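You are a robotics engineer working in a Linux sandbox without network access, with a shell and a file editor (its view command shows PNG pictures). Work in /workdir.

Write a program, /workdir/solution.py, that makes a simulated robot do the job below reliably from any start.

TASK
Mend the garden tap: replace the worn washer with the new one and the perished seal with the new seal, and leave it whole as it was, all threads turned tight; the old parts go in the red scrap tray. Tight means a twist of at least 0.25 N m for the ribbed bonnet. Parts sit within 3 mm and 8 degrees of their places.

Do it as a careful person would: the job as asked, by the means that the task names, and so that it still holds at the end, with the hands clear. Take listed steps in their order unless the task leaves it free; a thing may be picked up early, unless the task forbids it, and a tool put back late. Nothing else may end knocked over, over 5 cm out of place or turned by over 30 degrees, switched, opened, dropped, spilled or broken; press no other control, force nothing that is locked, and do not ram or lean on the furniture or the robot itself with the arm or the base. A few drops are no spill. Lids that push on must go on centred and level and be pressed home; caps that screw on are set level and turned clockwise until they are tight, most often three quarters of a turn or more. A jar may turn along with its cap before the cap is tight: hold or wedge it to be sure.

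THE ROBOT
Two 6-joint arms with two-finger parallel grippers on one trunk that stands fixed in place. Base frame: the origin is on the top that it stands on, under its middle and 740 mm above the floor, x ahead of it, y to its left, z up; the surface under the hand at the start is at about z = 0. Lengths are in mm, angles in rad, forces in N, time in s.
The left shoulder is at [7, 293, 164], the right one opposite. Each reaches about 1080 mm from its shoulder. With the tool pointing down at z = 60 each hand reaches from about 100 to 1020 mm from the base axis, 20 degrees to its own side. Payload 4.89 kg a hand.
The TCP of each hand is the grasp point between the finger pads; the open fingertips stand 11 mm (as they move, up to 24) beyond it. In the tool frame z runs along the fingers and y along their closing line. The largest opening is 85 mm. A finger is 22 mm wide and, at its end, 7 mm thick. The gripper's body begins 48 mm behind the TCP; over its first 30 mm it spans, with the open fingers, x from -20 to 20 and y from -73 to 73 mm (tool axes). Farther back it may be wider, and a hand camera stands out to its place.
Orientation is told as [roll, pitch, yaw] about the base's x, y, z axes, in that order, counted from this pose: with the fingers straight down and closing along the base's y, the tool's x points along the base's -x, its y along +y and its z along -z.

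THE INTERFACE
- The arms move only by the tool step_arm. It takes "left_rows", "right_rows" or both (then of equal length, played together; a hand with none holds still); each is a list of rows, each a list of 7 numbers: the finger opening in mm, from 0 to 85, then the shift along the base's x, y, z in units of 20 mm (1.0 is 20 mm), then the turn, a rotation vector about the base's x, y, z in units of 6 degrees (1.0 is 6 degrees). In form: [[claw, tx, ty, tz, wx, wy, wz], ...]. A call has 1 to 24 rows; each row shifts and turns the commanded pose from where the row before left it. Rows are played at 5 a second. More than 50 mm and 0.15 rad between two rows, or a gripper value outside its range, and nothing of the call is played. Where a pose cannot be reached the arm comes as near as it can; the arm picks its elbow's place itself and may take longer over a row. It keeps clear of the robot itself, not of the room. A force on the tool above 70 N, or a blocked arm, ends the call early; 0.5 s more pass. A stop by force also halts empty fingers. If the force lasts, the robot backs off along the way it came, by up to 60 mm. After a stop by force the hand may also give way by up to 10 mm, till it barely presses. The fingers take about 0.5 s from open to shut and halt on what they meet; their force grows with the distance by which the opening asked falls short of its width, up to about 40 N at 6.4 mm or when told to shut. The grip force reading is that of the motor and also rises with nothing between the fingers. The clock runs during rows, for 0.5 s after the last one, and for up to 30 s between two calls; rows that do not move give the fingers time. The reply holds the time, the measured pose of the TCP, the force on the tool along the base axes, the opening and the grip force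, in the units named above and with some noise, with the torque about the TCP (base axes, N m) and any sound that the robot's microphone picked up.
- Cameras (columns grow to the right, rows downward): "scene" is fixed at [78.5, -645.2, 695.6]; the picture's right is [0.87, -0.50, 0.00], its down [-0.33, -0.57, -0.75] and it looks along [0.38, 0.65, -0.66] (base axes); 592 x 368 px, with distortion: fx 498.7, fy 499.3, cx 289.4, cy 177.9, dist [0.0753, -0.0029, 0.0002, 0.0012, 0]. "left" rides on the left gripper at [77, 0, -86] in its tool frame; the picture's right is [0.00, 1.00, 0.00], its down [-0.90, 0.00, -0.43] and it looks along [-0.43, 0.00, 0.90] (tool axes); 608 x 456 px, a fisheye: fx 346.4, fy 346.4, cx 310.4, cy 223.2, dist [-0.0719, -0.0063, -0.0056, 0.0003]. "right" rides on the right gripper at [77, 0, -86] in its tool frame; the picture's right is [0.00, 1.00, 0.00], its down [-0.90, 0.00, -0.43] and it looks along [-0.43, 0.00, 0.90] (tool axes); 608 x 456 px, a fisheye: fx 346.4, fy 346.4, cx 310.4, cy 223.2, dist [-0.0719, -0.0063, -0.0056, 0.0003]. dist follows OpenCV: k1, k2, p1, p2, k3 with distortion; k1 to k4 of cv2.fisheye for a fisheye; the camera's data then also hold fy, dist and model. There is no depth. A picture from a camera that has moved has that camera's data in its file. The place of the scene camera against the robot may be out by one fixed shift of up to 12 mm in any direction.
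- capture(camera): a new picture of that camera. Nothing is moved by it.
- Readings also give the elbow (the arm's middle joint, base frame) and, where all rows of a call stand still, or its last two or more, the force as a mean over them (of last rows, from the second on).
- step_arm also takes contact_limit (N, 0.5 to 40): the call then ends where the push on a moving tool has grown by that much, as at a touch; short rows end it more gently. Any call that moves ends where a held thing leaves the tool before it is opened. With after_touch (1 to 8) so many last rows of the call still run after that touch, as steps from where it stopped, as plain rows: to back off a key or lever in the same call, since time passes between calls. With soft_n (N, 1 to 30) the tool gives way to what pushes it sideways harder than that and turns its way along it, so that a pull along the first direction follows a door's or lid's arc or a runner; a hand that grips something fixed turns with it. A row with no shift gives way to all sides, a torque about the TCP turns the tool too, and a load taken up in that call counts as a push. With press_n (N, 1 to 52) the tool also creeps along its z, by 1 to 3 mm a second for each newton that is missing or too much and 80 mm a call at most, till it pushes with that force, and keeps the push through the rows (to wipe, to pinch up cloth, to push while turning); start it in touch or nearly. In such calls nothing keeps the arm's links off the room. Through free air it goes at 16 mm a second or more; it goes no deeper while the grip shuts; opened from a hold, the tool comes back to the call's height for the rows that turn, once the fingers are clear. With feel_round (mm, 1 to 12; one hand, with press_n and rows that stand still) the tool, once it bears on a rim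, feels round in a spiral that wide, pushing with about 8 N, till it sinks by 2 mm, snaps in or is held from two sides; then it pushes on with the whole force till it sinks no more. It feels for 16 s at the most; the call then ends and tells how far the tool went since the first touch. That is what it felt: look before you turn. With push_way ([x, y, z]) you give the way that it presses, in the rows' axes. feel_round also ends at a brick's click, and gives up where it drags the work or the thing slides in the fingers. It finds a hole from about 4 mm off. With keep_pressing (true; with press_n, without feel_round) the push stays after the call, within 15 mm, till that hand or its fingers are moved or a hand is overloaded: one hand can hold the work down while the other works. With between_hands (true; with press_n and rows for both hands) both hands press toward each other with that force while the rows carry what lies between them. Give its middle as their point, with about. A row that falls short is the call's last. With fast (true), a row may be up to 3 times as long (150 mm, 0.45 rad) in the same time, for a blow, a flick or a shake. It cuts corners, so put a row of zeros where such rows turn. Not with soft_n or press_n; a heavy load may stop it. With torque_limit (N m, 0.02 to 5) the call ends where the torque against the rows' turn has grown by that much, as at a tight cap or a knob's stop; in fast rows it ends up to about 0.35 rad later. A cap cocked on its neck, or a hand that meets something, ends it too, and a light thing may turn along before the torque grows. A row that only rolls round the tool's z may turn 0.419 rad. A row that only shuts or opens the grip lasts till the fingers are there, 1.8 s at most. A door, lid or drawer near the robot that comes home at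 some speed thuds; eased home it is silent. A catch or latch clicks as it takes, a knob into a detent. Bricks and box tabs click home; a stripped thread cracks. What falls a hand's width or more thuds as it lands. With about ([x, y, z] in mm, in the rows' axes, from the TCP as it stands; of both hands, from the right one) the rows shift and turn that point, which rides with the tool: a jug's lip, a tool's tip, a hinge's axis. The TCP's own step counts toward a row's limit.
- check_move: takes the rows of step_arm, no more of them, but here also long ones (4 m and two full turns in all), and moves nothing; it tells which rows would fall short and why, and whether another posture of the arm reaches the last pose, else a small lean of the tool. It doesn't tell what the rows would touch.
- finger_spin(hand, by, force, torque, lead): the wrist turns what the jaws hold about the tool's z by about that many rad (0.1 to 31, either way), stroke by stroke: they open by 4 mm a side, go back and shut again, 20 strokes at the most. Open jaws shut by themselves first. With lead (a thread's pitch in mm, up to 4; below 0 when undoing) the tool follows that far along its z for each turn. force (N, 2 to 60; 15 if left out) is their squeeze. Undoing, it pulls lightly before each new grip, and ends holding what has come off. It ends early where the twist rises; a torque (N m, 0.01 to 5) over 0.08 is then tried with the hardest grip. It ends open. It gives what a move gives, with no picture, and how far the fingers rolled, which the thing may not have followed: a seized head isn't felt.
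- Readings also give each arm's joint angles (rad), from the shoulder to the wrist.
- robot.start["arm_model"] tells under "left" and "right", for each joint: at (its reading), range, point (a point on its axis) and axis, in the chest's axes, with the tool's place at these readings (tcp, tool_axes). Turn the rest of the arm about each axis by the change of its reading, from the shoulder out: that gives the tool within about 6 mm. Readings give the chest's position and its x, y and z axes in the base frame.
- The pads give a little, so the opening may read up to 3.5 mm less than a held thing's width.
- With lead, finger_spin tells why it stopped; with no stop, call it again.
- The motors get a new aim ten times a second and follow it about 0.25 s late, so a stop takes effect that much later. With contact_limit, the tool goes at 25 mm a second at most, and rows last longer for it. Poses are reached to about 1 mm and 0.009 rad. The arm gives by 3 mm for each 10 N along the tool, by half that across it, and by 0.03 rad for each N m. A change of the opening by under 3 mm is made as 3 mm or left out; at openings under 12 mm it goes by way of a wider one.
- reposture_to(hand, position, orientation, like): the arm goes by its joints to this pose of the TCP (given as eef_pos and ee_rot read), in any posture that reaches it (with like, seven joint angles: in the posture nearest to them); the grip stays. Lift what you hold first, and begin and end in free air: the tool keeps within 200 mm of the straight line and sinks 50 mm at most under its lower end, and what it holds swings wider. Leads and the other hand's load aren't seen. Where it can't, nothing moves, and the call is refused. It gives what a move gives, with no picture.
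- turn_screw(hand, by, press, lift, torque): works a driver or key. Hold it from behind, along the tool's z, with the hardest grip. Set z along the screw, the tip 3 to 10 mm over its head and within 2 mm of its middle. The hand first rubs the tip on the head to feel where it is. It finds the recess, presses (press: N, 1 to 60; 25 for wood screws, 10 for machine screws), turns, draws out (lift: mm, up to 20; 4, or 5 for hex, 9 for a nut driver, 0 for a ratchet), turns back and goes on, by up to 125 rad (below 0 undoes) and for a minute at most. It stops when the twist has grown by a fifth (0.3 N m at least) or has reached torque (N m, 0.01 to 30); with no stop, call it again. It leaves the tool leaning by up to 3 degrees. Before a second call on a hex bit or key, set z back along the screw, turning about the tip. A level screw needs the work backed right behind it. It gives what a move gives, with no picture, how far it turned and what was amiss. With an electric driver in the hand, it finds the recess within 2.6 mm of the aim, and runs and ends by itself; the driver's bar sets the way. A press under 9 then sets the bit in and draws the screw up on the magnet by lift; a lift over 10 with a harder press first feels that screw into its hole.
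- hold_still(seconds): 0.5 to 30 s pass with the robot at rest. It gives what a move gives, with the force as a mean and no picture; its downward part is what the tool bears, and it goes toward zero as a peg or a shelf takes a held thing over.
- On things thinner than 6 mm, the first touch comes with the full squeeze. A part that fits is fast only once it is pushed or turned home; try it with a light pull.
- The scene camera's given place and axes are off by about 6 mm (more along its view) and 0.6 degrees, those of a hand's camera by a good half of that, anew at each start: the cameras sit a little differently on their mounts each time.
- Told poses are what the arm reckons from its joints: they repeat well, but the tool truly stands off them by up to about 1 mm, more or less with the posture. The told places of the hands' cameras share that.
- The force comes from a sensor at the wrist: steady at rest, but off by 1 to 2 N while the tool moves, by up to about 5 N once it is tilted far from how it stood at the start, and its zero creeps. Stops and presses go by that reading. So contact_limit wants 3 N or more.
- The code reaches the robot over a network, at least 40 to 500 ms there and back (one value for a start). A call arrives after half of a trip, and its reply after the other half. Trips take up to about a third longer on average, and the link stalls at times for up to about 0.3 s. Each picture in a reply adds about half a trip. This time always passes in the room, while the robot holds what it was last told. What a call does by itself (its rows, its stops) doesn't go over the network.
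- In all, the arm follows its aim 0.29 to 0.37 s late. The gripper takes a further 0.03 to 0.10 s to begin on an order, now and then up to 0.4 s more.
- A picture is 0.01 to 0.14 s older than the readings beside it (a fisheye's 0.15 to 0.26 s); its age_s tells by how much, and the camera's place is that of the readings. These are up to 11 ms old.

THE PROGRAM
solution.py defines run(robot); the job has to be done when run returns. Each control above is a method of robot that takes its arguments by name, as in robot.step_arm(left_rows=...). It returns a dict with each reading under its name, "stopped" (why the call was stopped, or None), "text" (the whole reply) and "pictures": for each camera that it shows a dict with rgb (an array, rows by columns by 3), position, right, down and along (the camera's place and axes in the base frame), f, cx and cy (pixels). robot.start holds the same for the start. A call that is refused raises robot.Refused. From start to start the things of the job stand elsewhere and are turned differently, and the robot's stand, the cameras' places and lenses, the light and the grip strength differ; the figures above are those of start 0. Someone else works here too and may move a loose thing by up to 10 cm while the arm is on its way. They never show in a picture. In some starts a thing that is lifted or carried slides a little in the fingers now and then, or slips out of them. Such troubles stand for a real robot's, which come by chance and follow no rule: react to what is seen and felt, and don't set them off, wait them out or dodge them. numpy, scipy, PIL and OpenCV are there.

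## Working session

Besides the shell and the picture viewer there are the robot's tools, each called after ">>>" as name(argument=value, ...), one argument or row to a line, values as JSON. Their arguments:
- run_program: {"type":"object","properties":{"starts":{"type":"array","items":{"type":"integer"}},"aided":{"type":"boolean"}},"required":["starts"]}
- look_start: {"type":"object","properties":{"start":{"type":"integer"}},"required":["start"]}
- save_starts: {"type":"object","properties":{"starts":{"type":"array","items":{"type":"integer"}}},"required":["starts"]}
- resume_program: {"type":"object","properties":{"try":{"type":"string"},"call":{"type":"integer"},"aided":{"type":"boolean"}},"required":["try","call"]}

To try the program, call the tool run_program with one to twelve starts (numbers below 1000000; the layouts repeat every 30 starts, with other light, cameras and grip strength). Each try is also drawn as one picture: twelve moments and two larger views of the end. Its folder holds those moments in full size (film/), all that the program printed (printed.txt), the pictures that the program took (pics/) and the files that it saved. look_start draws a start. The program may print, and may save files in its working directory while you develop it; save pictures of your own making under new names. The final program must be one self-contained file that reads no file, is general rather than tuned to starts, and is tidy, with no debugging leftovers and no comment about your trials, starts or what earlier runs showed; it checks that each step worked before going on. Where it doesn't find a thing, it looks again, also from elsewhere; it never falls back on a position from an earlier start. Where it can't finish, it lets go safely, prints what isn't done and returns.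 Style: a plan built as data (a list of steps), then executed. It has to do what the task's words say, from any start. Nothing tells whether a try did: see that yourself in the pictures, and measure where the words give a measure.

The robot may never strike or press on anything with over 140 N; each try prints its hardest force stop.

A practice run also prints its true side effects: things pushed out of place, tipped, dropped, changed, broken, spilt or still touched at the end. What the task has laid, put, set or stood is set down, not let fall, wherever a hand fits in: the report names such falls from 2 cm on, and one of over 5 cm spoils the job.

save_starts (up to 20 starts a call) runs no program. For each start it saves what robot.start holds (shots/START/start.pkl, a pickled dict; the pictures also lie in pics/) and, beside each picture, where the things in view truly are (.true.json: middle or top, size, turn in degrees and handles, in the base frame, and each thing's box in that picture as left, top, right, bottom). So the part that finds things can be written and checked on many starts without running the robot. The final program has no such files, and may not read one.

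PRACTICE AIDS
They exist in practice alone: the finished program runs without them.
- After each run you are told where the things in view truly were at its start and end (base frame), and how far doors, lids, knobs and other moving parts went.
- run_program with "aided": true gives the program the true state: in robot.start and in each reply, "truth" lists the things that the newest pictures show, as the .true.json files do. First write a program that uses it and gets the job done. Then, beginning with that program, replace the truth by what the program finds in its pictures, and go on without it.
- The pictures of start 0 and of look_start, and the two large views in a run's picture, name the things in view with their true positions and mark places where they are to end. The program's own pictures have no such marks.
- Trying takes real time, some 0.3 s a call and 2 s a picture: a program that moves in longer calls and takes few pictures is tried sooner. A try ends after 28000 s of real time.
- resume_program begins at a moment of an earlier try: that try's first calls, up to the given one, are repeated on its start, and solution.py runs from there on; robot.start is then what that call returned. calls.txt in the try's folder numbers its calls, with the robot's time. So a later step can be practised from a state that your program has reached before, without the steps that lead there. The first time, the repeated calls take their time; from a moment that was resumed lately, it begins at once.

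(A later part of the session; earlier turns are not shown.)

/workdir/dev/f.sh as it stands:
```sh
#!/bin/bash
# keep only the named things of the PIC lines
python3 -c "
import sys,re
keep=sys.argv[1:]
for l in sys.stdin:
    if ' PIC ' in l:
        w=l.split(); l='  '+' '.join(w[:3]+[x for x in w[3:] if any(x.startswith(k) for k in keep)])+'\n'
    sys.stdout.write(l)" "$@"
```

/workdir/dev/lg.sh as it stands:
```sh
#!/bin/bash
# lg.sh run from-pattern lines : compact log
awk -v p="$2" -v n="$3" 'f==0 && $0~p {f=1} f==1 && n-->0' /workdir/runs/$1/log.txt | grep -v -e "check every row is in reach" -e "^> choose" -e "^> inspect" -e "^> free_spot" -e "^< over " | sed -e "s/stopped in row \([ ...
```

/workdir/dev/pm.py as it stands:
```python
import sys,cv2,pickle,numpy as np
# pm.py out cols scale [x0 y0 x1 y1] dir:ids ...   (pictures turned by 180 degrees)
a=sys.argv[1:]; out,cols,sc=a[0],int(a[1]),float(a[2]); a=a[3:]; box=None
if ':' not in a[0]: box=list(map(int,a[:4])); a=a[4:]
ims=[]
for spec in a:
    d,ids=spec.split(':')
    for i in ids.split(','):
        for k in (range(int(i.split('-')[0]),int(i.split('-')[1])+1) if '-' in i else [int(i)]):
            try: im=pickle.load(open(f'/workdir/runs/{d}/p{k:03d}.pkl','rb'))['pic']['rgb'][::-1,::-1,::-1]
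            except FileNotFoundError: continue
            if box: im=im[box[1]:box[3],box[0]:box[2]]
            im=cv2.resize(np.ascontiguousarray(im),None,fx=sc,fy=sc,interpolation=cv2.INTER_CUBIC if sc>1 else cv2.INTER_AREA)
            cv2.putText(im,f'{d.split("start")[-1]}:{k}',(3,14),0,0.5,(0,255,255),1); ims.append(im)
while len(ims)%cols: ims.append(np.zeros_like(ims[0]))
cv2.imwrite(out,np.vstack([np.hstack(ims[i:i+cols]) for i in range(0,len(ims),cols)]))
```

>>> run_program(
  starts=[390,399,401,407,419,393],
  aided=true,
)

```text
start 390: the program ran to its end; ended at 726 s after 416 calls; force stops 0; side effects: none; picture: runs/072_start390/film.png
truly, at the start (base frame, mm): new washer middle [427.0, -39.0, 16.0], turned 81.0 degrees; new seal middle [307.0, -209.0, 21.0], turned -127.0 degrees; ribbed bonnet middle [268.0, -50.0, 110.0], turned -90.0 degrees; blue handwheel middle [268.0, -50.0, 152.0], turned -90.0 degrees; perished seal middle [268.0, -50.0, 90.0], turned -90.0 degrees; tap scrap top [288.0, 200.0, 4.0], turned -90.0 degrees; garden tap leaflet middle [560.0, -97.0, 133.0], turned -92.0 degrees; lid middle [678.0, 430.0, 153.0], turned -90.0 degrees; penetrating oil can middle [678.0, 430.0, 81.0], turned -90.0 degrees; red scrap tray middle [288.0, 200.0, 11.0], turned -90.0 degrees
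truly, at the end (base frame, mm): new washer middle [268.0, -50.0, 104.0], turned 111.0 degrees; new seal middle [268.0, -50.0, 90.0], turned -17.0 degrees; ribbed bonnet middle [268.0, -50.0, 110.0], turned -51.0 degrees; blue handwheel middle [268.0, -50.0, 152.0], turned -90.0 degrees; worn washer middle [289.0, 228.0, 20.0], turned 0.0 degrees; perished seal middle [289.0, 176.0, 6.0], turned -169.0 degrees; tap scrap top [288.0, 200.0, 4.0], turned -90.0 degrees; single bobbin block middle [304.0, -208.0, 11.0], turned -126.0 degrees; garden tap leaflet middle [560.0, -97.0, 133.0], turned -92.0 degrees; red scrap tray middle [288.0, 200.0, 11.0], turned -90.0 degrees
unscrew the bonnet: the bonnet slipped out of the fingers
put the perished seal in the scrap tray: the old seal slipped out of the fingers
put the spindle back: the spindle slipped out of the fingers
The tap is mended.

start 399: the program ran to its end; ended at 955 s after 480 calls; force stops 0; side effects: none; picture: runs/072_start399/film.png
truly, at the start (base frame, mm): new washer middle [235.0, -279.0, 16.0], turned -43.0 degrees; new seal middle [168.0, -187.0, 21.0], turned -60.0 degrees; ribbed bonnet middle [168.0, -50.0, 110.0], turned -90.0 degrees; blue handwheel middle [168.0, -50.0, 152.0], turned -90.0 degrees; perished seal middle [168.0, -50.0, 90.0], turned -90.0 degrees; tap scrap top [188.0, 200.0, 4.0], turned -90.0 degrees; garden tap leaflet middle [386.0, -188.0, 133.0], turned -93.0 degrees; steel parts dish middle [548.0, -570.0, 21.0], turned -90.0 degrees; lid middle [578.0, 430.0, 153.0], turned -90.0 degrees
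truly, at the end (base frame, mm): new washer middle [168.0, -51.0, 104.0], turned -72.0 degrees; new seal middle [168.0, -50.0, 90.0], turned 158.0 degrees; ribbed bonnet middle [168.0, -50.0, 110.0], turned -41.0 degrees; blue handwheel middle [168.0, -51.0, 152.0], turned -90.0 degrees; worn washer middle [188.0, 230.0, 20.0], turned -165.0 degrees; perished seal middle [187.0, 177.0, 6.0], turned -39.0 degrees; tap scrap top [188.0, 200.0, 4.0], turned -90.0 degrees; single bobbin block middle [170.0, -184.0, 11.0], turned -60.0 degrees; garden tap leaflet middle [386.0, -188.0, 133.0], turned -93.0 degrees; red scrap tray middle [188.0, 200.0, 11.0], turned -90.0 degrees
take out the worn washer and ease the new seal up on its bobbin: the worn washer slipped out of the fingers
put the perished seal in the scrap tray: the old seal slipped out of the fingers
put the spindle back: the spindle slipped out of the fingers
screw the bonnet on tight: the bonnet is not down and tight
The tap is mended.

start 401: the program ran to its end; ended at 846 s after 531 calls; force stops 0; side effects: none; picture: runs/072_start401/film.png
truly, at the start (base frame, mm): new washer middle [53.0, -80.0, 16.0], turned -63.0 degrees; new seal middle [381.0, -150.0, 21.0], turned -93.0 degrees; brass spindle middle [218.0, -50.0, 125.0], turned -90.0 degrees; ribbed bonnet middle [218.0, -50.0, 110.0], turned -90.0 degrees; blue handwheel middle [218.0, -50.0, 152.0], turned -90.0 degrees; perished seal middle [218.0, -50.0, 90.0], turned -90.0 degrees; tap scrap top [238.0, 200.0, 4.0], turned -90.0 degrees; lid middle [628.0, 430.0, 153.0], turned -90.0 degrees; garden tap leaflet middle [579.0, -71.0, 133.0], turned -96.0 degrees; single bobbin block middle [381.0,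 -150.0, 11.0], turned -93.0 degrees; penetrating oil can middle [628.0, 430.0, 81.0], turned -90.0 degrees
truly, at the end (base frame, mm): new seal middle [218.0, -50.0, 90.0], turned -164.0 degrees; brass spindle middle [217.0, -50.0, 125.0], turned -91.0 degrees; ribbed bonnet middle [218.0, -50.0, 110.0], turned -127.0 degrees; blue handwheel middle [217.0, -50.0, 152.0], turned -103.0 degrees; worn washer middle [239.0, 228.0, 20.0], turned 0.0 degrees; perished seal middle [239.0, 173.0, 6.0], turned 114.0 degrees; tap scrap top [238.0, 200.0, 4.0], turned -90.0 degrees; single bobbin block middle [387.0, -152.0, 11.0], turned -93.0 degrees; red scrap tray middle [238.0, 200.0, 11.0], turned -90.0 degrees; garden tap leaflet middle [579.0, -71.0, 133.0], turned -96.0 degrees
unscrew the bonnet: the bonnet slipped out of the fingers
put the perished seal in the scrap tray: the old seal slipped out of the fingers
put in the new washer: the new washer slipped out of the fingers
The tap is mended.

start 407: the program ran to its end; ended at 1028 s after 620 calls; force stops 1, the hardest at 70 N; side effects: none; picture: runs/072_start407/film.png
truly, at the start (base frame, mm): new washer middle [94.0, -210.0, 16.0], turned -29.0 degrees; new seal middle [220.0, -211.0, 21.0], turned -91.0 degrees; ribbed bonnet middle [218.0, -50.0, 110.0], turned -90.0 degrees; blue handwheel middle [218.0, -50.0, 152.0], turned -90.0 degrees; perished seal middle [218.0, -50.0, 90.0], turned -90.0 degrees; tap scrap top [238.0, 200.0, 4.0], turned -90.0 degrees; garden tap leaflet middle [502.0, -177.0, 133.0], turned -96.0 degrees
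truly, at the end (base frame, mm): new washer middle [217.0, -50.0, 104.0], turned -72.0 degrees; new seal middle [218.0, -50.0, 90.0], turned -125.0 degrees; ribbed bonnet middle [218.0, -50.0, 110.0], turned -157.0 degrees; blue handwheel middle [218.0, -50.0, 152.0], turned -90.0 degrees; worn washer middle [237.0, 228.0, 20.0], turned 0.0 degrees; perished seal middle [238.0, 173.0, 6.0], turned 121.0 degrees; tap scrap top [238.0, 200.0, 4.0], turned -90.0 degrees; single bobbin block middle [219.0, -213.0, 11.0], turned -92.0 degrees; garden tap leaflet middle [502.0, -177.0, 133.0], turned -96.0 degrees; red scrap tray middle [238.0, 200.0, 11.0], turned -90.0 degrees
unscrew the bonnet: the bonnet slipped out of the fingers
hang the new seal on the neck: the new seal slipped out of the fingers
put in the new washer: the new washer slipped out of the fingers
screw the bonnet on tight: the bonnet does not go into its place
screw the bonnet on tight: the bonnet slipped out of the fingers
The tap is mended.

start 419: the program ran to its end; ended at 812 s after 430 calls; force stops 0; side effects: tap washer worn was dropped, not set down; picture: runs/072_start419/film.png
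truly, at the start (base frame, mm): new washer middle [397.0, -203.0, 16.0], turned 33.0 degrees; new seal middle [238.0, -329.0, 21.0], turned -128.0 degrees; ribbed bonnet middle [218.0, -150.0, 110.0], turned -90.0 degrees; blue handwheel middle [218.0, -150.0, 152.0], turned -90.0 degrees; perished seal middle [218.0, -150.0, 90.0], turned -90.0 degrees; tap scrap top [311.0, -141.0, 4.0], turned 85.0 degrees; garden tap leaflet middle [578.0, -84.0, 133.0], turned -82.0 degrees; steel parts dish middle [598.0, -670.0, 21.0], turned -90.0 degrees; red scrap tray middle [311.0, -141.0, 11.0], turned 85.0 degrees
truly, at the end (base frame, mm): new washer middle [219.0, -150.0, 104.0], turned 123.0 degrees; new seal middle [218.0, -150.0, 90.0], turned -178.0 degrees; ribbed bonnet middle [218.0, -150.0, 110.0], turned -92.0 degrees; blue handwheel middle [219.0, -150.0, 152.0], turned -90.0 degrees; worn washer middle [292.0, -90.0, 12.0], turned 95.0 degrees; perished seal middle [309.0, -166.0, 6.0], turned 44.0 degrees; tap scrap top [311.0, -141.0, 4.0], turned 84.0 degrees; red scrap tray middle [311.0, -141.0, 11.0], turned 84.0 degrees; single bobbin block middle [241.0, -326.0, 11.0], turned -132.0 degrees; garden tap leaflet middle [578.0, -84.0, 133.0], turned -82.0 degrees
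put the worn washer in the scrap tray: the worn washer slipped out of the fingers
hang the new seal on the neck: the new seal slipped out of the fingers
put the spindle back: the spindle slipped out of the fingers
put the spindle back: the spindle slipped out of the fingers
The tap is mended.

start 393: the program ran to its end; ended at 3676 s after 2263 calls; force stops 0; side effects: none; picture: runs/072_start393/film.png
truly, at the start (base frame, mm): new washer middle [141.0, -212.0, 16.0], turned 104.0 degrees; new seal middle [321.0, -153.0, 21.0], turned -57.0 degrees; ribbed bonnet middle [218.0, -100.0, 110.0], turned -90.0 degrees; blue handwheel middle [218.0, -100.0, 152.0], turned -90.0 degrees; perished seal middle [218.0, -100.0, 90.0], turned -90.0 degrees; tap scrap top [238.0, 150.0, 4.0], turned -90.0 degrees; garden tap leaflet middle [513.0, -85.0, 133.0], turned -94.0 degrees; steel parts dish middle [598.0, -620.0, 21.0], turned -90.0 degrees; lid middle [628.0, 380.0, 153.0], turned -90.0 degrees; single bobbin block middle [321.0, -153.0, 11.0], turned -57.0 degrees
truly, at the end (base frame, mm): new washer middle [141.0, -212.0, 16.0], turned 104.0 degrees; new seal middle [299.0, -155.0, 18.0], turned -23.0 degrees; brass spindle middle [307.0, 43.0, 30.0], turned 0.0 degrees; ribbed bonnet middle [120.0, -128.0, 19.0], turned 133.0 degrees; blue handwheel middle [312.0, -43.0, 11.0], turned -60.0 degrees; worn washer middle [239.0, 180.0, 20.0], turned 30.0 degrees; perished seal middle [208.0, -71.0, 12.0], turned -12.0 degrees; tap scrap top [238.0, 150.0, 4.0], turned -90.0 degrees; single bobbin block middle [312.0, -145.0, 11.0], turned -63.0 degrees; garden tap leaflet middle [513.0, -85.0, 133.0], turned -94.0 degrees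; red scrap tray middle [238.0, 150.0, 11.0], turned -90.0 degrees
put the worn washer in the scrap tray: the worn washer slipped out of the fingers
put the perished seal in the scrap tray: the old seal slipped out of the fingers
put the perished seal in the scrap tray: the old seal is not to be seen
put the perished seal in the scrap tray: the old seal is not to be seen
put the perished seal in the scrap tray: the old seal is not to be seen
put the perished seal in the scrap tray: the old seal is not to be seen
put the perished seal in the scrap tray: the old seal is not to be seen
Not done: put the perished seal in the scrap tray; hang the new seal on the neck; put in the new washer; lay the new seal on its seat; put the spindle back; screw the bonnet on tight; press the handwheel on; take the hand clear
```

```bash
cd /workdir; cp final_v4.py solution.py; dev/lg.sh 072_start393 'DROP old seal' 70 200 | dev/f.sh perseal newseal
```

```text
DROP old seal [222.9,-71.6,160.2]
  #347 step2 t551 [222.9,-71.6,160.2] [0.168,0.251,0.56] F [0.8,-0.3,-0.6] Tz -0.07 w 0.0  
  #348 step2 t552 [222.9,-71.6,160.1] [0.168,0.251,0.56] F [0.3,-0.4,-0.6] Tz -0.08 w 18.0  
<! over Trouble('the old seal slipped out of the fingers') 
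<! put_in_tray Trouble('the old seal slipped out of the fingers') 
<! scrap_old_seal Trouble('the old seal slipped out of the fingers') 
> recover [] 
> scrap_old_seal [] 
> on_neck ['old seal'] 
  #349 step6 t555 [218.2,-100.1,165.3] [~,0.012] F [0.1,-0.3,-0.3] Tz -0.01 w 46.0  
  #350 PIC 49 newseal[317,-157,22]/10 perseal[203,-71,12]/180
  #351 step6 t557 [218.2,-100.2,165.0] [~,-1.557] F [0.5,0.0,0.1] Tz -0.01 w 46.0  
  #352 PIC 50 newseal[317,-157,22]/10 perseal[203,-71,12]/180
< on_neck False
   AT old seal lost [217.91 -99.99  98.  ] tilt 0 way 0 [sc 0.00 al 1.00 seen 0.63 ov 0.00]
> locate ['old seal'] 
> search ['old seal'] 
> study ['old seal',[217.91,-99.99,98.0]] 
  #354 step5 t565 [218.1,-100.0,155.7] [~,-2.095] F [0.2,0.0,0.3] Tz -0.01 w 70.0  
  #355 PIC 51 newseal[317,-157,22]/10 perseal[203,-71,12]/180
  #357 step7 t568 [217.7,-100.2,156.3] [~,0.002] F [0.1,0.2,-0.2] Tz -0.02 w 70.0  
  #358 PIC 52 newseal[317,-157,22]/10 perseal[203,-71,12]/180
  #360 step7 t571 [217.6,-100.1,156.1] [~,2.093] F [0.3,0.0,-0.3] Tz -0.01 w 70.0  
  #361 PIC 53 newseal[317,-157,22]/10 perseal[203,-71,12]/180
> recognise [['View','View','View'],'old seal',[217.91,-99.99,98.0],0.0] 
< recognise ('FIT',[200.75,-72.72,23.15],[-0.41,-0.37,0.83],33.56,1.0,0.96,0.44)
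< study ['View','View','View']
   AT old seal bench [200.75 -72.72  23.15] tilt 34 way -138 [sc 1.00 al 0.96 seen 0.44 ov 0.82]
< search ['View','View','View']
> winkle_out ['old seal'] 
< choose [185.71,-71.85,35.97,-0.06,-0.04,-0.7]
  #363 step18 t581 [160.6,-71.4,156.4] [0.002,-0.695,-0.06] F [1.2,0.2,0.1] Tz 0.0 w 52.0  
  #364 step2 t582 [159.8,-70.1,156.3] [0.0,-0.704,-0.056] F [0.6,0.2,0.1] Tz 0.02 w 52.0  
  #365 step24 t588 [159.6,-70.4,67.1] [0.0,-0.704,-0.056] F [0.3,1.0,-0.1] Tz -0.05 w 52.0 {cl: 3.0} 
  #366 step14 t592 [185.3,-72.1,37.0] [0.0,-0.704,-0.056] F [0.8,0.3,0.4] Tz 0.0 w 52.0 {cl: 3.0} 
  #367 step2 t593 [185.2,-72.1,37.2] [0.0,-0.704,-0.058] F [1.2,0.9,0.8] Tz -0.04 w 30.8  
  #368 step8 t596 [159.5,-70.8,67.0] [0.0,-0.704,-0.056] F [0.6,0.7,-0.8] Tz -0.04 w 30.8 {cl: 10.0} 
> put_aside [] 
< choose [308.0,-264.0,25.52,0.0,0.0,0.0]
  #370 step10 t599 [308.8,-264.7,160.8] [~,0.002] F [0.4,0.4,-1.1] Tz -0.02 w 30.8  
  #371 PIC 54 newseal[317,-157,22]/10 perseal[204,-71,12]/180
> set_down [[308.0,-264.0,25.52,0.0,0.0,0.0],'bench'] 
  #372 step3 t601 [307.4,-264.2,47.6] [~,0.002] F [0.5,-0.5,0.3] Tz -0.02 w 30.8  
  #373 step12 t604 [307.7,-264.1,23.4] [~,0.002] F [-0.1,-0.1,0.9] Tz -0.03 w 30.8 {cl: 3.0} ['TOUCH 10']
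  #374 step1 t605 [307.7,-264.1,24.3] [~,0.002] F [0.1,-0.2,-0.5] Tz -0.03 w 30.8  
> release ['bench'] 
  #375 step2 t606 [307.8,-264.1,24.3] [~,0.002] F [0.0,-0.3,-0.5] Tz -0.03 w 52.0  
  #376 step2 t608 [307.9,-264.2,45.1] [~,0.002] F [0.3,-0.2,-1.5] Tz -0.03 w 52.0  
> search ['old seal'] 
> study ['old seal',[307.77,-264.05,0.0]] 
  #377 step3 t609 [307.2,-264.4,155.7] [~,0.0] F [0.5,-0.4,-1.1] Tz -0.02 w 52.0  
  #379 step8 t612 [308.3,-264.2,134.8] [~,2.091] F [0.1,-0.3,-0.2] Tz -0.02 w 70.0  
  #380 PIC 55 newseal[317,-157,22]/10 perseal[204,-71,12]/180
  #382 step9 t615 [308.0,-264.3,135.2] [~,-0.002] F [0.5,-0.5,0.1] Tz -0.02 w 70.0  
  #383 PIC 56 newseal[317,-157,22]/10 perseal[204,-71,12]/180
  #385 step9 t619 [308.2,-263.8,134.4] [~,-2.091] F [0.3,-0.1,-0.1] Tz -0.03 w 70.0  
  #386 PIC 57 newseal[317,-157,22]/10 perseal[204,-71,12]/180
> recognise [['View','View','View'],'old seal',[307.77,-264.05,0.0],0.0] 
< study []
   AT old seal lost [ 307.77 -264.05    0.  ] tilt 0 way 0 [sc 0.00 al 1.00 seen 1.00 ov 0.00]
```

```bash
cd /workdir; grep -n -i "70 N\|force on the tool is\|above\|blocked" runs/072_start407/log.txt | cut -c1-300 | head; grep -n "DROP\|<!" runs/072_start407/log.txt | cut -c1-200
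```

```text
540:  #308 step24 t524 [266.8, 7.6, 60.8] [-0.004, -0.002, -1.612] F [0.4, 0.2, 0.2] Tz 0.01 w 24.2 {'contact_limit': 3.0} ['stopped in row 22 (right hand): the force on the tool passed its limit at 70 N (the readings are from after th']
823:  #474 PIC 70 newwash[312,16,16] newseal[218,-49,98]/159 spindle[321,-160,30] bonnet[123,-100,19] handwhe[319,-72,11] worwash[237,228,20] perseal[238,173,6] tray[238,200,11] block[219,-213,11]
104:DROP bonnet [217.1, -50.6, 178.3]
107:<! draw_out Trouble('the bonnet slipped out of the fingers') 
108:<! unscrew_bonnet Trouble('the bonnet slipped out of the fingers') 
356:DROP new seal [213.2, -109.3, 159.7]
359:<! gauge_held_seal Trouble('the new seal slipped out of the fingers') 
360:<! hang_new_seal Trouble('the new seal slipped out of the fingers') 
443:DROP new washer [219.7, -49.9, 159.4]
446:<! offer Trouble('the new washer slipped out of the fingers') 
447:<! drop_in Trouble('the new washer slipped out of the fingers') 
940:<! offer Trouble('the bonnet does not go into its place') 
941:<! screw_on_bonnet Trouble('the bonnet does not go into its place') 
961:<! draw_out Trouble('the bonnet slipped out of the fingers') 
962:<! fetch Trouble('the bonnet slipped out of the fingers') 
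963:<! screw_on_bonnet Trouble('the bonnet slipped out of the fingers') 
```

```bash
cd /workdir; sed -n 500,560p runs/072_start407/log.txt | grep -v "check" | dev/f.sh newwash | cut -c1-260; python dev/pm.py v/a.png 3 0.7 072_start393:49-53,57
```

```text
< choose [266.53, 7.49, 25.6, -1.61, 0.0, 0.0]
  #284 step24 t483 [266.2, 10.5, 158.9] [0.002, 0.002, -0.215] F [0.2, -0.2, -0.2] Tz 0.01 w 24.2  
  #285 step11 t486 [266.5, 8.2, 155.9] [0.0, 0.002, -1.612] F [0.2, -0.2, -0.2] Tz 0.0 w 24.2  
  #286 step2 t487 [265.8, 7.6, 155.5] [0.0, 0.001, -1.611] F [0.6, 0.0, 0.4] Tz -0.01 w 24.2  
  #287 step2 t488 [267.2, 7.7, 155.7] [0.0, 0.001, -1.611] F [0.5, 0.2, -0.2] Tz 0.0 w 24.2  
  #288 step24 t494 [267.6, 7.7, 60.5] [-0.002, 0.001, -1.611] F [0.5, 0.1, 1.1] Tz 0.01 w 24.2 {'contact_limit': 3.0} ['stopped in row 22 (right hand): the force on the tool changed by as much as was asked; the commanded pose now ']
  #289 step1 t495 [266.7, 7.2, 62.3] [0.0, 0.001, -1.611] F [0.5, 0.2, -0.2] Tz 0.0 w 24.2  
> grasp ['new washer'] 
  #290 step2 t496 [266.7, 7.2, 62.4] [0.0, 0.001, -1.611] F [0.0, 0.5, -0.1] Tz 0.0 w 0.0  
  #291 step2 t497 [266.7, 7.2, 62.3] [0.0, 0.001, -1.611] F [0.4, 0.2, 0.0] Tz -0.01 w 24.2  
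< grasp False
> locate ['new washer'] 
> search ['new washer'] 
> study ['new washer', [267.46, 30.95, 10.77]] 
  #292 step3 t499 [267.0, 7.0, 156.6] [0.002, 0.003, -1.611] F [0.3, -0.2, -0.3] Tz -0.02 w 24.2  
  #294 step6 t501 [267.0, 30.9, 155.8] [0.002, -0.005, -1.044] F [0.5, 0.2, -0.1] Tz 0.0 w 70.6  
  #295 PIC 40 newwash[267,14,7]/103
  #297 step7 t503 [267.0, 30.8, 155.7] [-0.003, -0.005, 1.049] F [0.2, -0.3, 0.2] Tz 0.0 w 70.6  
  #298 PIC 41 newwash[267,14,7]/103
  #300 step7 t506 [266.9, 30.8, 155.5] [0.002, -0.002, -3.14] F [-0.1, -0.1, -0.2] Tz 0.01 w 70.6  
  #301 PIC 42 newwash[267,14,7]/103
> recognise [['View', 'View', 'View'], 'new washer', [267.46, 30.95, 10.77], 0.0] 
< recognise ('FIT', [267.5, 30.4, 10.77], [-0.04, -0.98, -0.21], 101.99, 0.99, 1.0, 0.7)
< study ['View', 'View', 'View']
   AT new washer bench [266.8   14.27   7.34] tilt 102 way -92 [sc 0.99 al 1.00 seen 0.70 ov 0.87]
< search ['View', 'View', 'View']
< locate ['View', 'View', 'View']
> turn_up ['new washer'] 
  #302 step1 t508 [266.9, 30.8, 155.5] [0.002, -0.002, -3.142] F [0.3, 0.0, -0.2] Tz 0.0 w 70.6  
> choose  
< choose [266.48, 6.95, 25.6, -1.61, 0.0, 0.0]
  #304 step24 t514 [266.5, 13.8, 155.7] [-0.002, 0.002, -0.216] F [0.5, -0.2, -0.2] Tz 0.0 w 24.2  
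  #305 step11 t517 [267.6, 7.0, 155.4] [0.001, -0.002, -1.616] F [0.1, 0.0, -0.4] Tz -0.01 w 24.2  
  #306 step2 t518 [266.1, 7.2, 156.4] [0.001, -0.002, -1.615] F [0.7, 0.5, -0.7] Tz -0.01 w 24.2  
  #307 step2 t519 [266.1, 7.2, 156.4] [0.001, -0.002, -1.615] F [0.6, 0.0, -0.2] Tz -0.01 w 24.2  
  #308 step24 t524 [266.8, 7.6, 60.8] [-0.004, -0.002, -1.612] F [0.4, 0.2, 0.2] Tz 0.01 w 24.2 {'contact_limit': 3.0} ['stopped in row 22 (right hand): the force on the tool passed its limit at 70 N (the readings are from after th']
  #309 step1 t525 [266.6, 7.4, 62.5] [-0.002, -0.002, -1.612] F [0.4, -0.1, -0.4] Tz 0.0 w 24.2  
> grasp ['new washer'] 
  #310 step2 t526 [266.6, 7.4, 62.5] [-0.002, -0.002, -1.612] F [0.3, -0.1, -0.5] Tz 0.0 w 0.0  
  #311 step2 t528 [266.5, 7.4, 62.4] [-0.002, -0.002, -1.612] F [0.3, 0.1, -0.3] Tz 0.0 w 24.2  
< grasp False
> locate ['new washer'] 
> search ['new washer'] 
> study ['new washer', [267.5, 30.4, 10.77]] 
  #312 step3 t529 [266.4, 7.2, 156.0] [-0.002, 0.0, -1.614] F [0.5, 0.0, -0.4] Tz -0.02 w 24.2  
  #314 step6 t532 [267.3, 30.9, 155.8] [-0.002, -0.005, -1.049] F [0.0, -0.3, -0.2] Tz 0.0 w 69.8  
  #315 PIC 43 newwash[267,14,7]/103
  #317 step7 t534 [267.3, 30.8, 155.7] [-0.002, 0.004, 1.047] F [0.4, -0.4, 0.1] Tz 0.0 w 70.6  
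  #318 PIC 44 newwash[267,14,7]/103
  #320 step7 t537 [267.3, 30.7, 155.5] [0.004, 0.004, -3.138] F [0.0, -0.4, -0.3] Tz 0.0 w 70.6  
  #321 PIC 45 newwash[267,14,7]/103
> recognise [['View', 'View', 'View'], 'new washer', [267.5, 30.4, 10.77], 0.0] 
< recognise ('FIT', [267.61, 30.45, 10.77], [-0.04, -0.98, -0.21], 101.99, 0.99, 1.0, 0.69)
```

View /workdir/v/a.png

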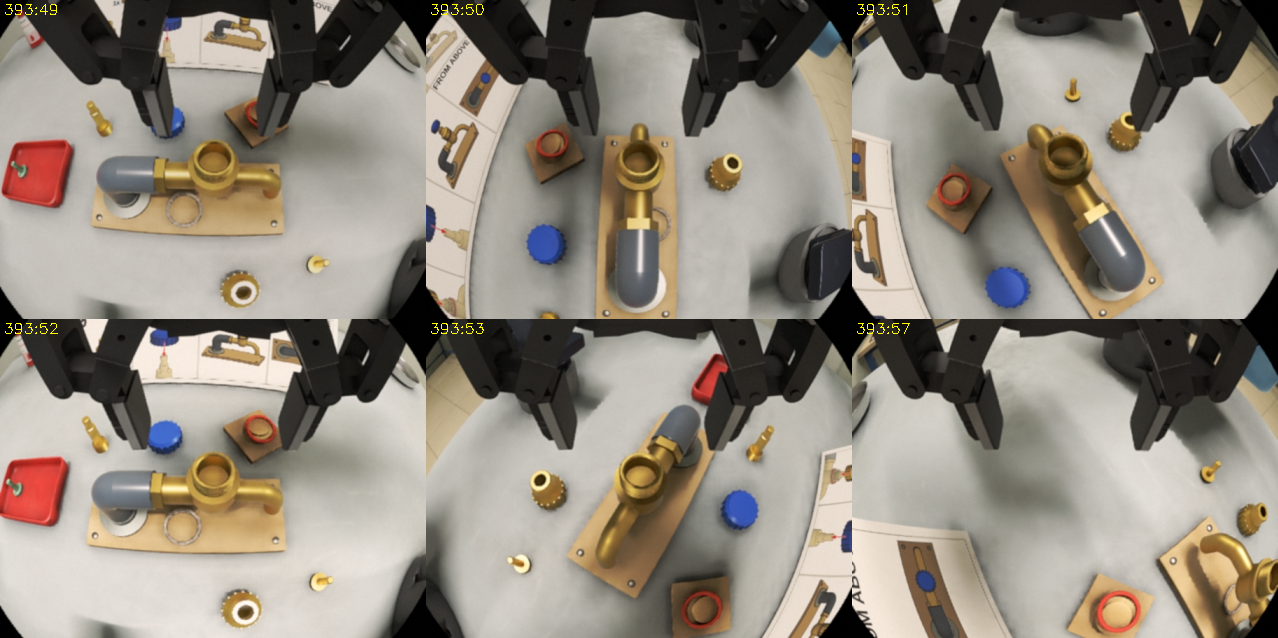

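```bash
cd /workdir; for d in runs/0[4-7]*; do if [ -f $d/log.txt ] && ! grep -q "^DROP" $d/log.txt; then n=$(grep -c "left the tool" $d/log.txt); s=$(grep -o "Trouble('the [a-z ]* slipped" $d/log.txt | sort -u | sed "s/Trouble('the //; s/ slipped//" | tr '\n' ','); [ -n "$s" ] && echo "$d $n $s"; fi; done | tail -50; echo; ls -d runs/0[4-7]* | wc -l; for d in runs/0[4-7]*; do [ -f $d/log.txt ] && ! grep -q "^DROP" $d/log.txt && echo $d; done | wc -l
```

```text
runs/045_start34 1 old seal,
runs/046_start103 1 old seal,
runs/046_start109 1 old seal,
runs/046_start111 1 old seal,
runs/046_start113 1 spindle,
runs/046_start119 1 bonnet,
runs/046_start126 1 old seal,
runs/046_start128 1 old seal,
runs/053_start103 1 spindle,
runs/054_start103 1 bonnet,
runs/056_start153 2 bonnet,
runs/056_start170 1 new seal,
runs/056_start171 2 bonnet,
runs/056_start178 1 bonnet,
runs/066_start305 3 bonnet,spindle,
runs/069_start334 1 bonnet,
runs/069_start337 3 spindle,
runs/069_start342 1 bonnet,
runs/069_start346 2 new washer,
runs/069_start351 2 bonnet,

163
85
```

```bash
cd /workdir; grep -n "AT old seal\|^> winkle\|<! scrap_old\|^< recognise\|^> take_by" runs/072_start393/log.txt | sed -n 1,90p | cut -c1-150 | awk 'NR<12 || /FIT|winkle|Trouble|take_by/'
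```

```text
172:< recognise ('FIT', [321.15, -153.62, 21.82], [0.0, 0.0, 1.0], 0.15, 1.0, 1.0, 1.0)
265:< recognise ('FIT', [271.74, -157.72, 10.77], [-0.26, -0.94, -0.21], 101.99, 0.9, 1.0, 0.92)
283:< recognise ('FIT', [271.96, -157.91, 10.77], [-0.27, -0.94, -0.21], 101.99, 0.88, 1.0, 0.89)
320:< recognise ('FIT', [270.65, -157.71, 10.77], [-0.23, -0.95, -0.21], 101.99, 0.88, 1.0, 0.89)
356:< recognise ('FIT', [275.22, -159.06, 10.77], [-0.34, -0.92, -0.21], 101.99, 0.9, 1.0, 0.88)
360:> winkle_out ['worn washer'] 
402:< recognise ('FIT', [317.81, -262.8, 10.77], [-0.1, -0.97, -0.21], 101.99, 0.86, 1.0, 0.91)
453:< recognise ('FIT', [131.82, 84.19, 12.76], [0.49, 0.84, -0.23], 103.02, 0.82, 1.0, 0.99)
499:< recognise ('FIT', [306.33, -262.7, 0.0], [0.0, 0.0, 1.0], 0.0, 1.0, 1.0, 1.0)
580:<! scrap_old_seal Trouble('the old seal slipped out of the fingers') 
589:   AT old seal lost [217.91 -99.99  98.  ] tilt 0 way 0 [sc 0.00 al 1.00 seen 0.63 ov 0.00]
603:< recognise ('FIT', [200.75, -72.72, 23.15], [-0.41, -0.37, 0.83], 33.56, 1.0, 0.96, 0.44)
607:> winkle_out ['old seal'] 
784:< recognise ('FIT', [202.86, -71.67, 12.89], [0.11, -0.01, 0.99], 6.38, 0.97, 1.0, 0.54)
789:> take_by_wall ['old seal'] 
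815:< recognise ('FIT', [203.57, -71.51, 12.89], [0.01, -0.0, 1.0], 0.74, 0.97, 0.96, 0.57)
819:> winkle_out ['old seal'] 
1014:<! scrap_old_seal Trouble('the old seal is not to be seen') 
1037:< recognise ('FIT', [201.16, -72.9, 26.78], [-0.48, -0.41, 0.78], 38.89, 0.99, 0.97, 0.41)
1041:> winkle_out ['old seal'] 
1223:< recognise ('FIT', [204.79, -71.2, 12.8], [0.1, -0.01, 0.99], 5.92, 0.97, 0.95, 0.52)
1228:> take_by_wall ['old seal'] 
1254:< recognise ('FIT', [205.21, -70.99, 13.52], [0.01, 0.0, 1.0], 0.74, 0.98, 0.98, 0.54)
1258:> winkle_out ['old seal'] 
1285:< recognise ('FIT', [205.16, -71.2, 13.17], [-0.01, 0.0, 1.0], 0.55, 0.98, 1.0, 0.53)
1290:> take_by_wall ['old seal'] 
1316:< recognise ('FIT', [205.37, -71.16, 12.79], [0.03, -0.02, 1.0], 1.74, 0.98, 0.98, 0.54)
1320:> winkle_out ['old seal'] 
1528:< recognise ('FIT', [309.64, -174.19, 14.68], [-0.86, -0.24, 0.45], 63.21, 0.45, 0.94, 0.85)
1533:> take_by_wall ['old seal'] 
1686:< recognise ('FIT', [204.84, -71.24, 12.47], [0.13, -0.0, 0.99], 7.3, 0.97, 1.0, 0.52)
1690:> winkle_out ['old seal'] 
```

```bash
cd /workdir; sed -n 868,1010p runs/072_start407/log.txt | grep -v "check\|^> choose\|^< over" | dev/f.sh bonnet spindle newseal | sed -e "s/stopped in row \([0-9]*\) (right hand): the force on the tool changed by as much as was asked; the commanded pose now /TOUCH \1/" -e "s/'contact_limit'/cl/" -e 's/, /,/g' | cut -c1-190
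```

```text
STATE after drop_in call 501
STATE after seat_new_seal call 501
> drop_in ['spindle'] 
> fetch ['spindle'] 
> pick_up ['spindle'] {'just_seen': False}
< choose [320.18,-160.08,55.5,0.0,0.0,0.0]
  #503 step8 t812 [319.9,-159.5,122.6] [0.002,0.002,0.0] F [0.2,0.1,0.4] Tz 0.03 w 32.0  
> sight ['spindle'] 
  #504 PIC 75 newseal[218,-50,90]/180 spindle[321,-160,30] bonnet[123,-100,19]
< sight True
   AT spindle bench [ 320.37 -160.69   30.25] tilt 0 way 0 [sc 0.97 al 1.00 seen 1.00 ov 0.90]
  #505 step2 t814 [320.0,-160.4,96.8] [0.002,0.002,0.0] F [0.6,0.1,0.3] Tz 0.02 w 32.0  
  #506 step2 t815 [320.5,-161.2,96.8] [0.002,0.002,0.0] F [0.7,0.1,0.4] Tz 0.02 w 32.0  
  #507 step2 t816 [320.8,-159.7,96.7] [0.002,0.0,0.0] F [0.8,0.2,-0.1] Tz 0.02 w 32.0  
  #508 step11 t819 [320.5,-159.9,56.3] [0.002,0.0,0.0] F [0.5,0.1,0.1] Tz 0.02 w 32.0 {cl: 4.0} 
> grasp ['spindle'] 
  #509 step2 t820 [320.4,-159.9,56.3] [-0.005,-0.005,0.0] F [0.8,0.4,0.3] Tz 0.02 w 12.9  
< grasp True
< pick_up True
> offer [-1.58,94.5,2.5] 
  #510 step18 t825 [217.1,-49.8,184.0] [0.002,-0.007,-1.583] F [1.0,0.3,-0.5] Tz 0.02 w 12.9  
  #511 step2 t826 [217.5,-50.4,183.8] [0.002,-0.007,-1.583] F [0.5,0.3,-0.4] Tz 0.02 w 12.9  
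  #512 step14 t829 [217.8,-50.1,150.9] [0.002,-0.007,-1.583] F [0.9,0.4,0.5] Tz 0.02 w 12.9 {cl: 4.0} ['TOUCH 12']
> release ['tap'] 
  #513 step2 t830 [217.8,-50.1,150.8] [0.002,-0.007,-1.583] F [0.4,0.3,0.1] Tz 0.02 w 32.4  
  #514 step4 t832 [217.4,-50.7,186.8] [0.002,-0.007,-1.583] F [0.2,0.3,-0.3] Tz 0.0 w 32.4  
STATE after drop_in call 514
> screw_on_bonnet [] 
> stroke [] 
< stroke [-1.8,3.4]
> fetch ['bonnet'] 
> pick_up ['bonnet'] {'just_seen': False}
< choose [123.46,-99.38,24.6,-0.79,0.0,0.0]
  #517 step11 t835 [123.3,-100.0,104.5] [0.0,-0.002,-0.78] F [0.3,0.1,0.1] Tz 0.02 w 56.6  
> sight ['bonnet'] 
  #518 PIC 76 newseal[218,-50,90]/180 spindle[218,-51,125] bonnet[123,-100,19]
< sight True
   AT bonnet bench [122.59 -99.83  18.5 ] tilt 0 way 0 [sc 1.00 al 1.00 seen 0.98 ov 0.95]
  #519 step2 t836 [122.1,-99.8,73.0] [0.0,-0.002,-0.782] F [0.2,0.2,0.0] Tz 0.02 w 56.6  
  #520 step2 t838 [122.3,-99.9,72.9] [0.0,-0.002,-0.782] F [0.5,-0.1,0.0] Tz 0.03 w 56.6  
  #521 step12 t841 [122.7,-99.6,24.7] [0.0,-0.002,-0.782] F [0.6,-0.3,0.3] Tz 0.02 w 56.6 {cl: 4.0} 
> grasp ['bonnet'] 
  #522 step2 t843 [122.7,-99.7,24.7] [0.0,-0.002,-0.782] F [0.6,-0.1,0.3] Tz 0.02 w 37.8  
< grasp True
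< pick_up True
> offer [3.4,99.9,3.0] 
  #523 step24 t848 [183.8,-69.7,206.0] [-0.003,0.002,1.864] F [0.5,0.3,-1.3] Tz 0.03 w 37.8  
  #524 step13 t852 [218.3,-51.3,186.4] [0.002,0.0,-2.89] F [0.9,0.2,-0.8] Tz 0.03 w 37.4  
  #525 step2 t853 [217.6,-50.6,185.5] [0.002,0.0,-2.882] F [0.6,0.1,-0.5] Tz 0.01 w 37.4  
  #526 step20 t856 [217.5,-50.0,127.9] [0.0,0.0,-2.882] F [0.2,-0.4,0.3] Tz 0.03 w 37.4 {cl: 4.0} ['TOUCH 15']
  #527 step2 t858 [215.4,-51.6,133.3] [0.002,-0.005,-2.888] F [0.7,0.4,-1.1] Tz 0.01 w 37.4  
  #528 step2 t859 [216.0,-50.2,132.8] [0.002,-0.005,-2.888] F [0.4,0.1,-0.7] Tz 0.01 w 37.4  
  #529 step2 t860 [216.0,-50.2,132.7] [0.002,-0.005,-2.888] F [0.6,0.1,-0.8] Tz 0.01 w 37.4  
  #530 step9 t861 [216.8,-50.2,128.4] [0.0,-0.005,-2.888] F [0.0,0.0,0.2] Tz 0.02 w 37.4 {cl: 4.0} ['TOUCH 4l']
  #531 step2 t863 [217.8,-50.4,133.2] [-0.002,0.001,-2.889] F [0.1,0.1,-1.1] Tz 0.0 w 37.4  
  #532 step2 t864 [217.8,-50.4,133.1] [-0.002,0.001,-2.889] F [-0.1,0.1,-1.1] Tz 0.01 w 37.4  
  #533 step2 t865 [219.1,-50.7,133.9] [-0.002,0.001,-2.889] F [0.3,0.0,-1.0] Tz 0.02 w 37.4  
  #534 step9 t866 [219.3,-50.2,131.0] [-0.004,0.003,-2.889] F [0.4,-0.2,0.3] Tz 0.03 w 37.4 {cl: 4.0} ['TOUCH 3l']
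  #535 step2 t867 [217.4,-51.7,135.6] [0.0,-0.005,-2.88] F [0.2,0.0,-1.5] Tz 0.0 w 37.4  
  #536 step10 t869 [216.8,-50.2,129.5] [0.0,-0.005,-2.88] F [-2.5,2.6,-0.8] Tz 0.01 w 37.4 {cl: 4.0} ['TOUCH 5l']
  #537 step2 t870 [217.1,-50.8,134.6] [0.0,-0.005,-2.889] F [0.5,0.5,-1.1] Tz 0.0 w 37.4  
  #538 step2 t871 [217.2,-49.6,134.3] [0.0,-0.005,-2.889] F [0.4,-0.2,-1.2] Tz 0.0 w 37.4  
  #539 step2 t872 [216.7,-48.8,133.9] [0.0,-0.005,-2.889] F [0.5,-0.7,-1.1] Tz 0.01 w 37.4  
  #540 step9 t874 [216.9,-50.2,129.9] [0.0,-0.007,-2.889] F [0.5,-0.6,-2.6] Tz 0.01 w 37.4 {cl: 4.0} ['TOUCH 3l']
> release ['lost'] 
  #541 step2 t875 [217.1,-48.7,130.0] [0.007,-0.002,-2.889] F [0.5,-0.4,-0.3] Tz 0.01 w 56.2  
  #542 step4 t877 [217.0,-48.7,169.8] [0.007,-0.002,-2.889] F [0.4,0.3,-0.9] Tz 0.01 w 56.2  
<! offer Trouble('the bonnet does not go into its place') 
<! screw_on_bonnet Trouble('the bonnet does not go into its place') 
> recover [] 
  #543 step1 t878 [216.3,-49.5,203.8] [0.007,-0.002,-2.889] F [0.1,0.1,-0.4] Tz 0.0 w 56.2  
> screw_on_bonnet [] 
> stroke [] 
< stroke [-1.8,3.4]
> fetch ['bonnet'] 
> grasp_in_tap ['bonnet',-1.57] 
  #545 step15 t882 [217.0,-49.0,187.6] [0.0,0.003,-1.571] F [0.6,0.1,0.2] Tz 0.03 w 56.2  
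  #546 step2 t883 [216.9,-50.3,187.4] [0.0,0.003,-1.571] F [0.3,0.2,0.2] Tz 0.03 w 56.2  
  #547 step15 t887 [216.9,-50.0,124.0] [0.0,0.003,-1.571] F [1.0,0.1,-0.3] Tz 0.02 w 56.2 {cl: 5.0} 
> grasp ['bonnet'] 
  #548 step2 t889 [218.2,-50.2,124.4] [0.004,0.003,-1.571] F [5.4,-0.3,-0.2] Tz 0.02 w 38.6  
< grasp True
< grasp_in_tap True
> draw_out [] 
  #549 step16 t893 [216.7,-50.3,184.8] [-0.002,0.0,-1.571] F [0.2,-0.3,-1.2] Tz 0.0 w 10.9  ['stopped in row 16 (right hand): the held thing left the tool; the commanded pose is now the meas
  #550 step2 t894 [216.7,-50.3,184.9] [0.0,0.002,-1.571] F [0.3,-0.3,-0.8] Tz 0.0 w 0.0  
  #551 step2 t896 [216.7,-50.3,184.8] [0.0,0.002,-1.571] F [0.5,0.0,-0.7] Tz 0.0 w 56.6  
<! draw_out Trouble('the bonnet slipped out of the fingers') 
<! fetch Trouble('the bonnet slipped out of the fingers') 
<! screw_on_bonnet Trouble('the bonnet slipped out of the fingers') 
> recover [] 
  #552 step1 t897 [216.6,-50.3,203.2] [0.0,0.002,-1.571] F [0.7,-0.2,-0.6] Tz 0.01 w 56.6  
> screw_on_bonnet [] 
> stroke [] 
< stroke [-1.8,3.4]
> fetch ['bonnet'] 
> grasp_in_tap ['bonnet',-1.57] 
  #554 step2 t898 [217.4,-51.1,187.3] [0.0,0.002,-1.571] F [0.3,0.0,-0.3] Tz 0.03 w 56.6  
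  #555 step2 t899 [216.7,-50.2,187.3] [0.0,0.002,-1.571] F [0.4,0.2,-0.3] Tz 0.03 w 56.6  
  #556 step2 t900 [216.7,-50.2,187.4] [0.0,0.002,-1.571] F [0.1,-0.1,-0.4] Tz 0.03 w 56.6  
  #557 step15 t904 [217.7,-50.2,123.7] [-0.002,0.0,-1.571] F [0.4,-0.1,-0.2] Tz 0.03 w 56.6 {cl: 5.0} 
> grasp ['bonnet'] 
  #558 step2 t906 [218.1,-50.2,124.0] [0.002,0.002,-1.571] F [0.3,0.5,-0.3] Tz 0.03 w 38.6  
< grasp True
< grasp_in_tap True
> draw_out [] 
  #559 step16 t910 [217.6,-50.5,184.7] [0.002,0.002,-1.571] F [0.5,-0.1,-1.2] Tz 0.0 w 38.6  
> offer [3.4,99.9,3.0] 
  #560 step16 t914 [217.5,-50.6,183.6] [0.003,0.002,-2.889] F [0.3,0.2,-1.0] Tz 0.02 w 38.6  
  #561 step20 t918 [217.5,-50.0,124.6] [0.002,0.0,-2.889] F [0.9,-0.1,0.1] Tz 0.02 w 38.2 {cl: 4.0} ['TOUCH 17']
  #562 step1 t919 [217.5,-50.0,124.6] [0.002,0.0,-2.889] F [0.2,-1.0,2.7] Tz 0.03 w 38.2  
  #563 step15 t923 [218.0,-50.3,122.8] [-0.002,0.002,-1.796] F [0.7,0.3,-0.1] Tz 0.03 w 38.2 {'torque_limit': 0.12} 
  #564 step1 t924 [218.1,-50.4,121.8] [-0.002,0.002,-1.796] F [0.3,-0.1,-0.6] Tz 0.02 w 49.5  
  #565 step14 t928 [218.0,-50.4,121.9] [-0.002,0.003,-2.878] F [0.4,0.3,-0.2] Tz 0.01 w 49.5  
  #566 step1 t930 [218.0,-50.1,122.1] [-0.003,0.003,-2.88] F [0.0,0.2,-0.5] Tz 0.02 w 38.6  
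  #567 step15 t934 [218.2,-50.1,120.3] [-0.002,0.004,-1.803] F [3.2,2.3,0.0] Tz 0.06 w 38.6 {'torque_limit': 0.12} 
  #568 step1 t936 [217.5,-50.4,121.0] [-0.004,0.004,-1.799] F [0.6,0.4,-0.4] Tz 0.02 w 49.9  
  #569 step14 t939 [217.4,-50.4,120.5] [0.0,0.002,-2.878] F [0.4,0.0,-0.6] Tz 0.02 w 49.9  
  #570 step1 t941 [217.4,-50.1,120.8] [0.0,0.002,-2.88] F [0.6,0.1,0.0] Tz 0.02 w 38.6  
  #571 step15 t946 [218.0,-50.5,118.9] [0.0,-0.002,-1.8] F [2.0,-2.4,0.2] Tz 0.06 w 38.6 {'torque_limit': 0.12} 
  #572 step1 t947 [217.2,-49.7,118.7] [0.0,-0.002,-1.8] F [0.0,0.2,0.0] Tz 0.03 w 49.9  
  #573 step14 t950 [217.4,-50.2,119.0] [-0.003,0.001,-2.88] F [0.2,0.0,-0.2] Tz 0.02 w 49.9  
  #574 step1 t952 [217.3,-50.0,119.2] [-0.003,0.001,-2.882] F [0.6,0.2,0.2] Tz 0.01 w 38.6  
  #575 step24 t959 [218.1,-50.5,117.6] [-0.002,-0.005,-1.801] F [1.9,-2.9,2.5] Tz 0.06 w 38.6 {'torque_limit': 0.12} 
  #576 step1 t960 [218.1,-50.5,117.6] [-0.002,-0.005,-1.803] F [2.3,-3.3,3.2] Tz 0.0 w 38.6 {'torque_limit': 0.12} 
  #577 step1 t961 [217.6,-50.4,116.6] [-0.007,0.0,-1.794] F [0.3,0.3,-0.3] Tz 0.03 w 49.9  
  #578 step14 t965 [217.5,-50.5,116.8] [-0.002,0.003,-2.88] F [0.3,-0.2,0.2] Tz 0.03 w 49.9  
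  #579 step1 t966 [217.5,-50.1,117.1] [-0.003,0.003,-2.882] F [-0.1,-0.6,1.1] Tz -0.01 w 38.6  
  #580 step24 t972 [218.0,-49.8,115.6] [0.002,-0.002,-0.915] F [-1.2,0.8,1.9] Tz -0.02 w 37.4 {'torque_limit': 0.12} ['stopped in row 22 (right hand): the torque grew by the amount asked; th
  #581 step1 t973 [218.0,-49.8,115.6] [0.002,-0.001,-0.904] F [0.4,-0.3,-0.7] Tz 0.0 w 49.9  
  #582 step1 t974 [217.3,-50.5,116.6] [0.002,-0.001,-0.904] F [0.5,-0.4,-0.1] Tz 0.01 w 49.9  
  #583 step2 t975 [217.0,-50.8,117.7] [0.0,-0.002,-0.289] F [0.1,-0.1,-0.6] Tz 0.02 w 49.9  
  #584 step2 t977 [217.1,-49.7,117.9] [0.002,-0.002,-0.289] F [-0.3,4.4,1.8] Tz -0.03 w 38.2  
  #585 step1 t978 [217.1,-49.7,117.8] [0.004,-0.002,-0.331] F [0.3,4.8,1.2] Tz 0.04 w 37.8  
  #586 step1 t979 [217.1,-49.6,117.8] [0.002,0.001,-0.386] F [1.4,5.1,0.2] Tz 0.05 w 37.8  
  #587 step1 t980 [217.1,-49.5,117.8] [0.004,-0.002,-0.435] F [0.6,5.4,1.6] Tz 0.06 w 37.8  
```

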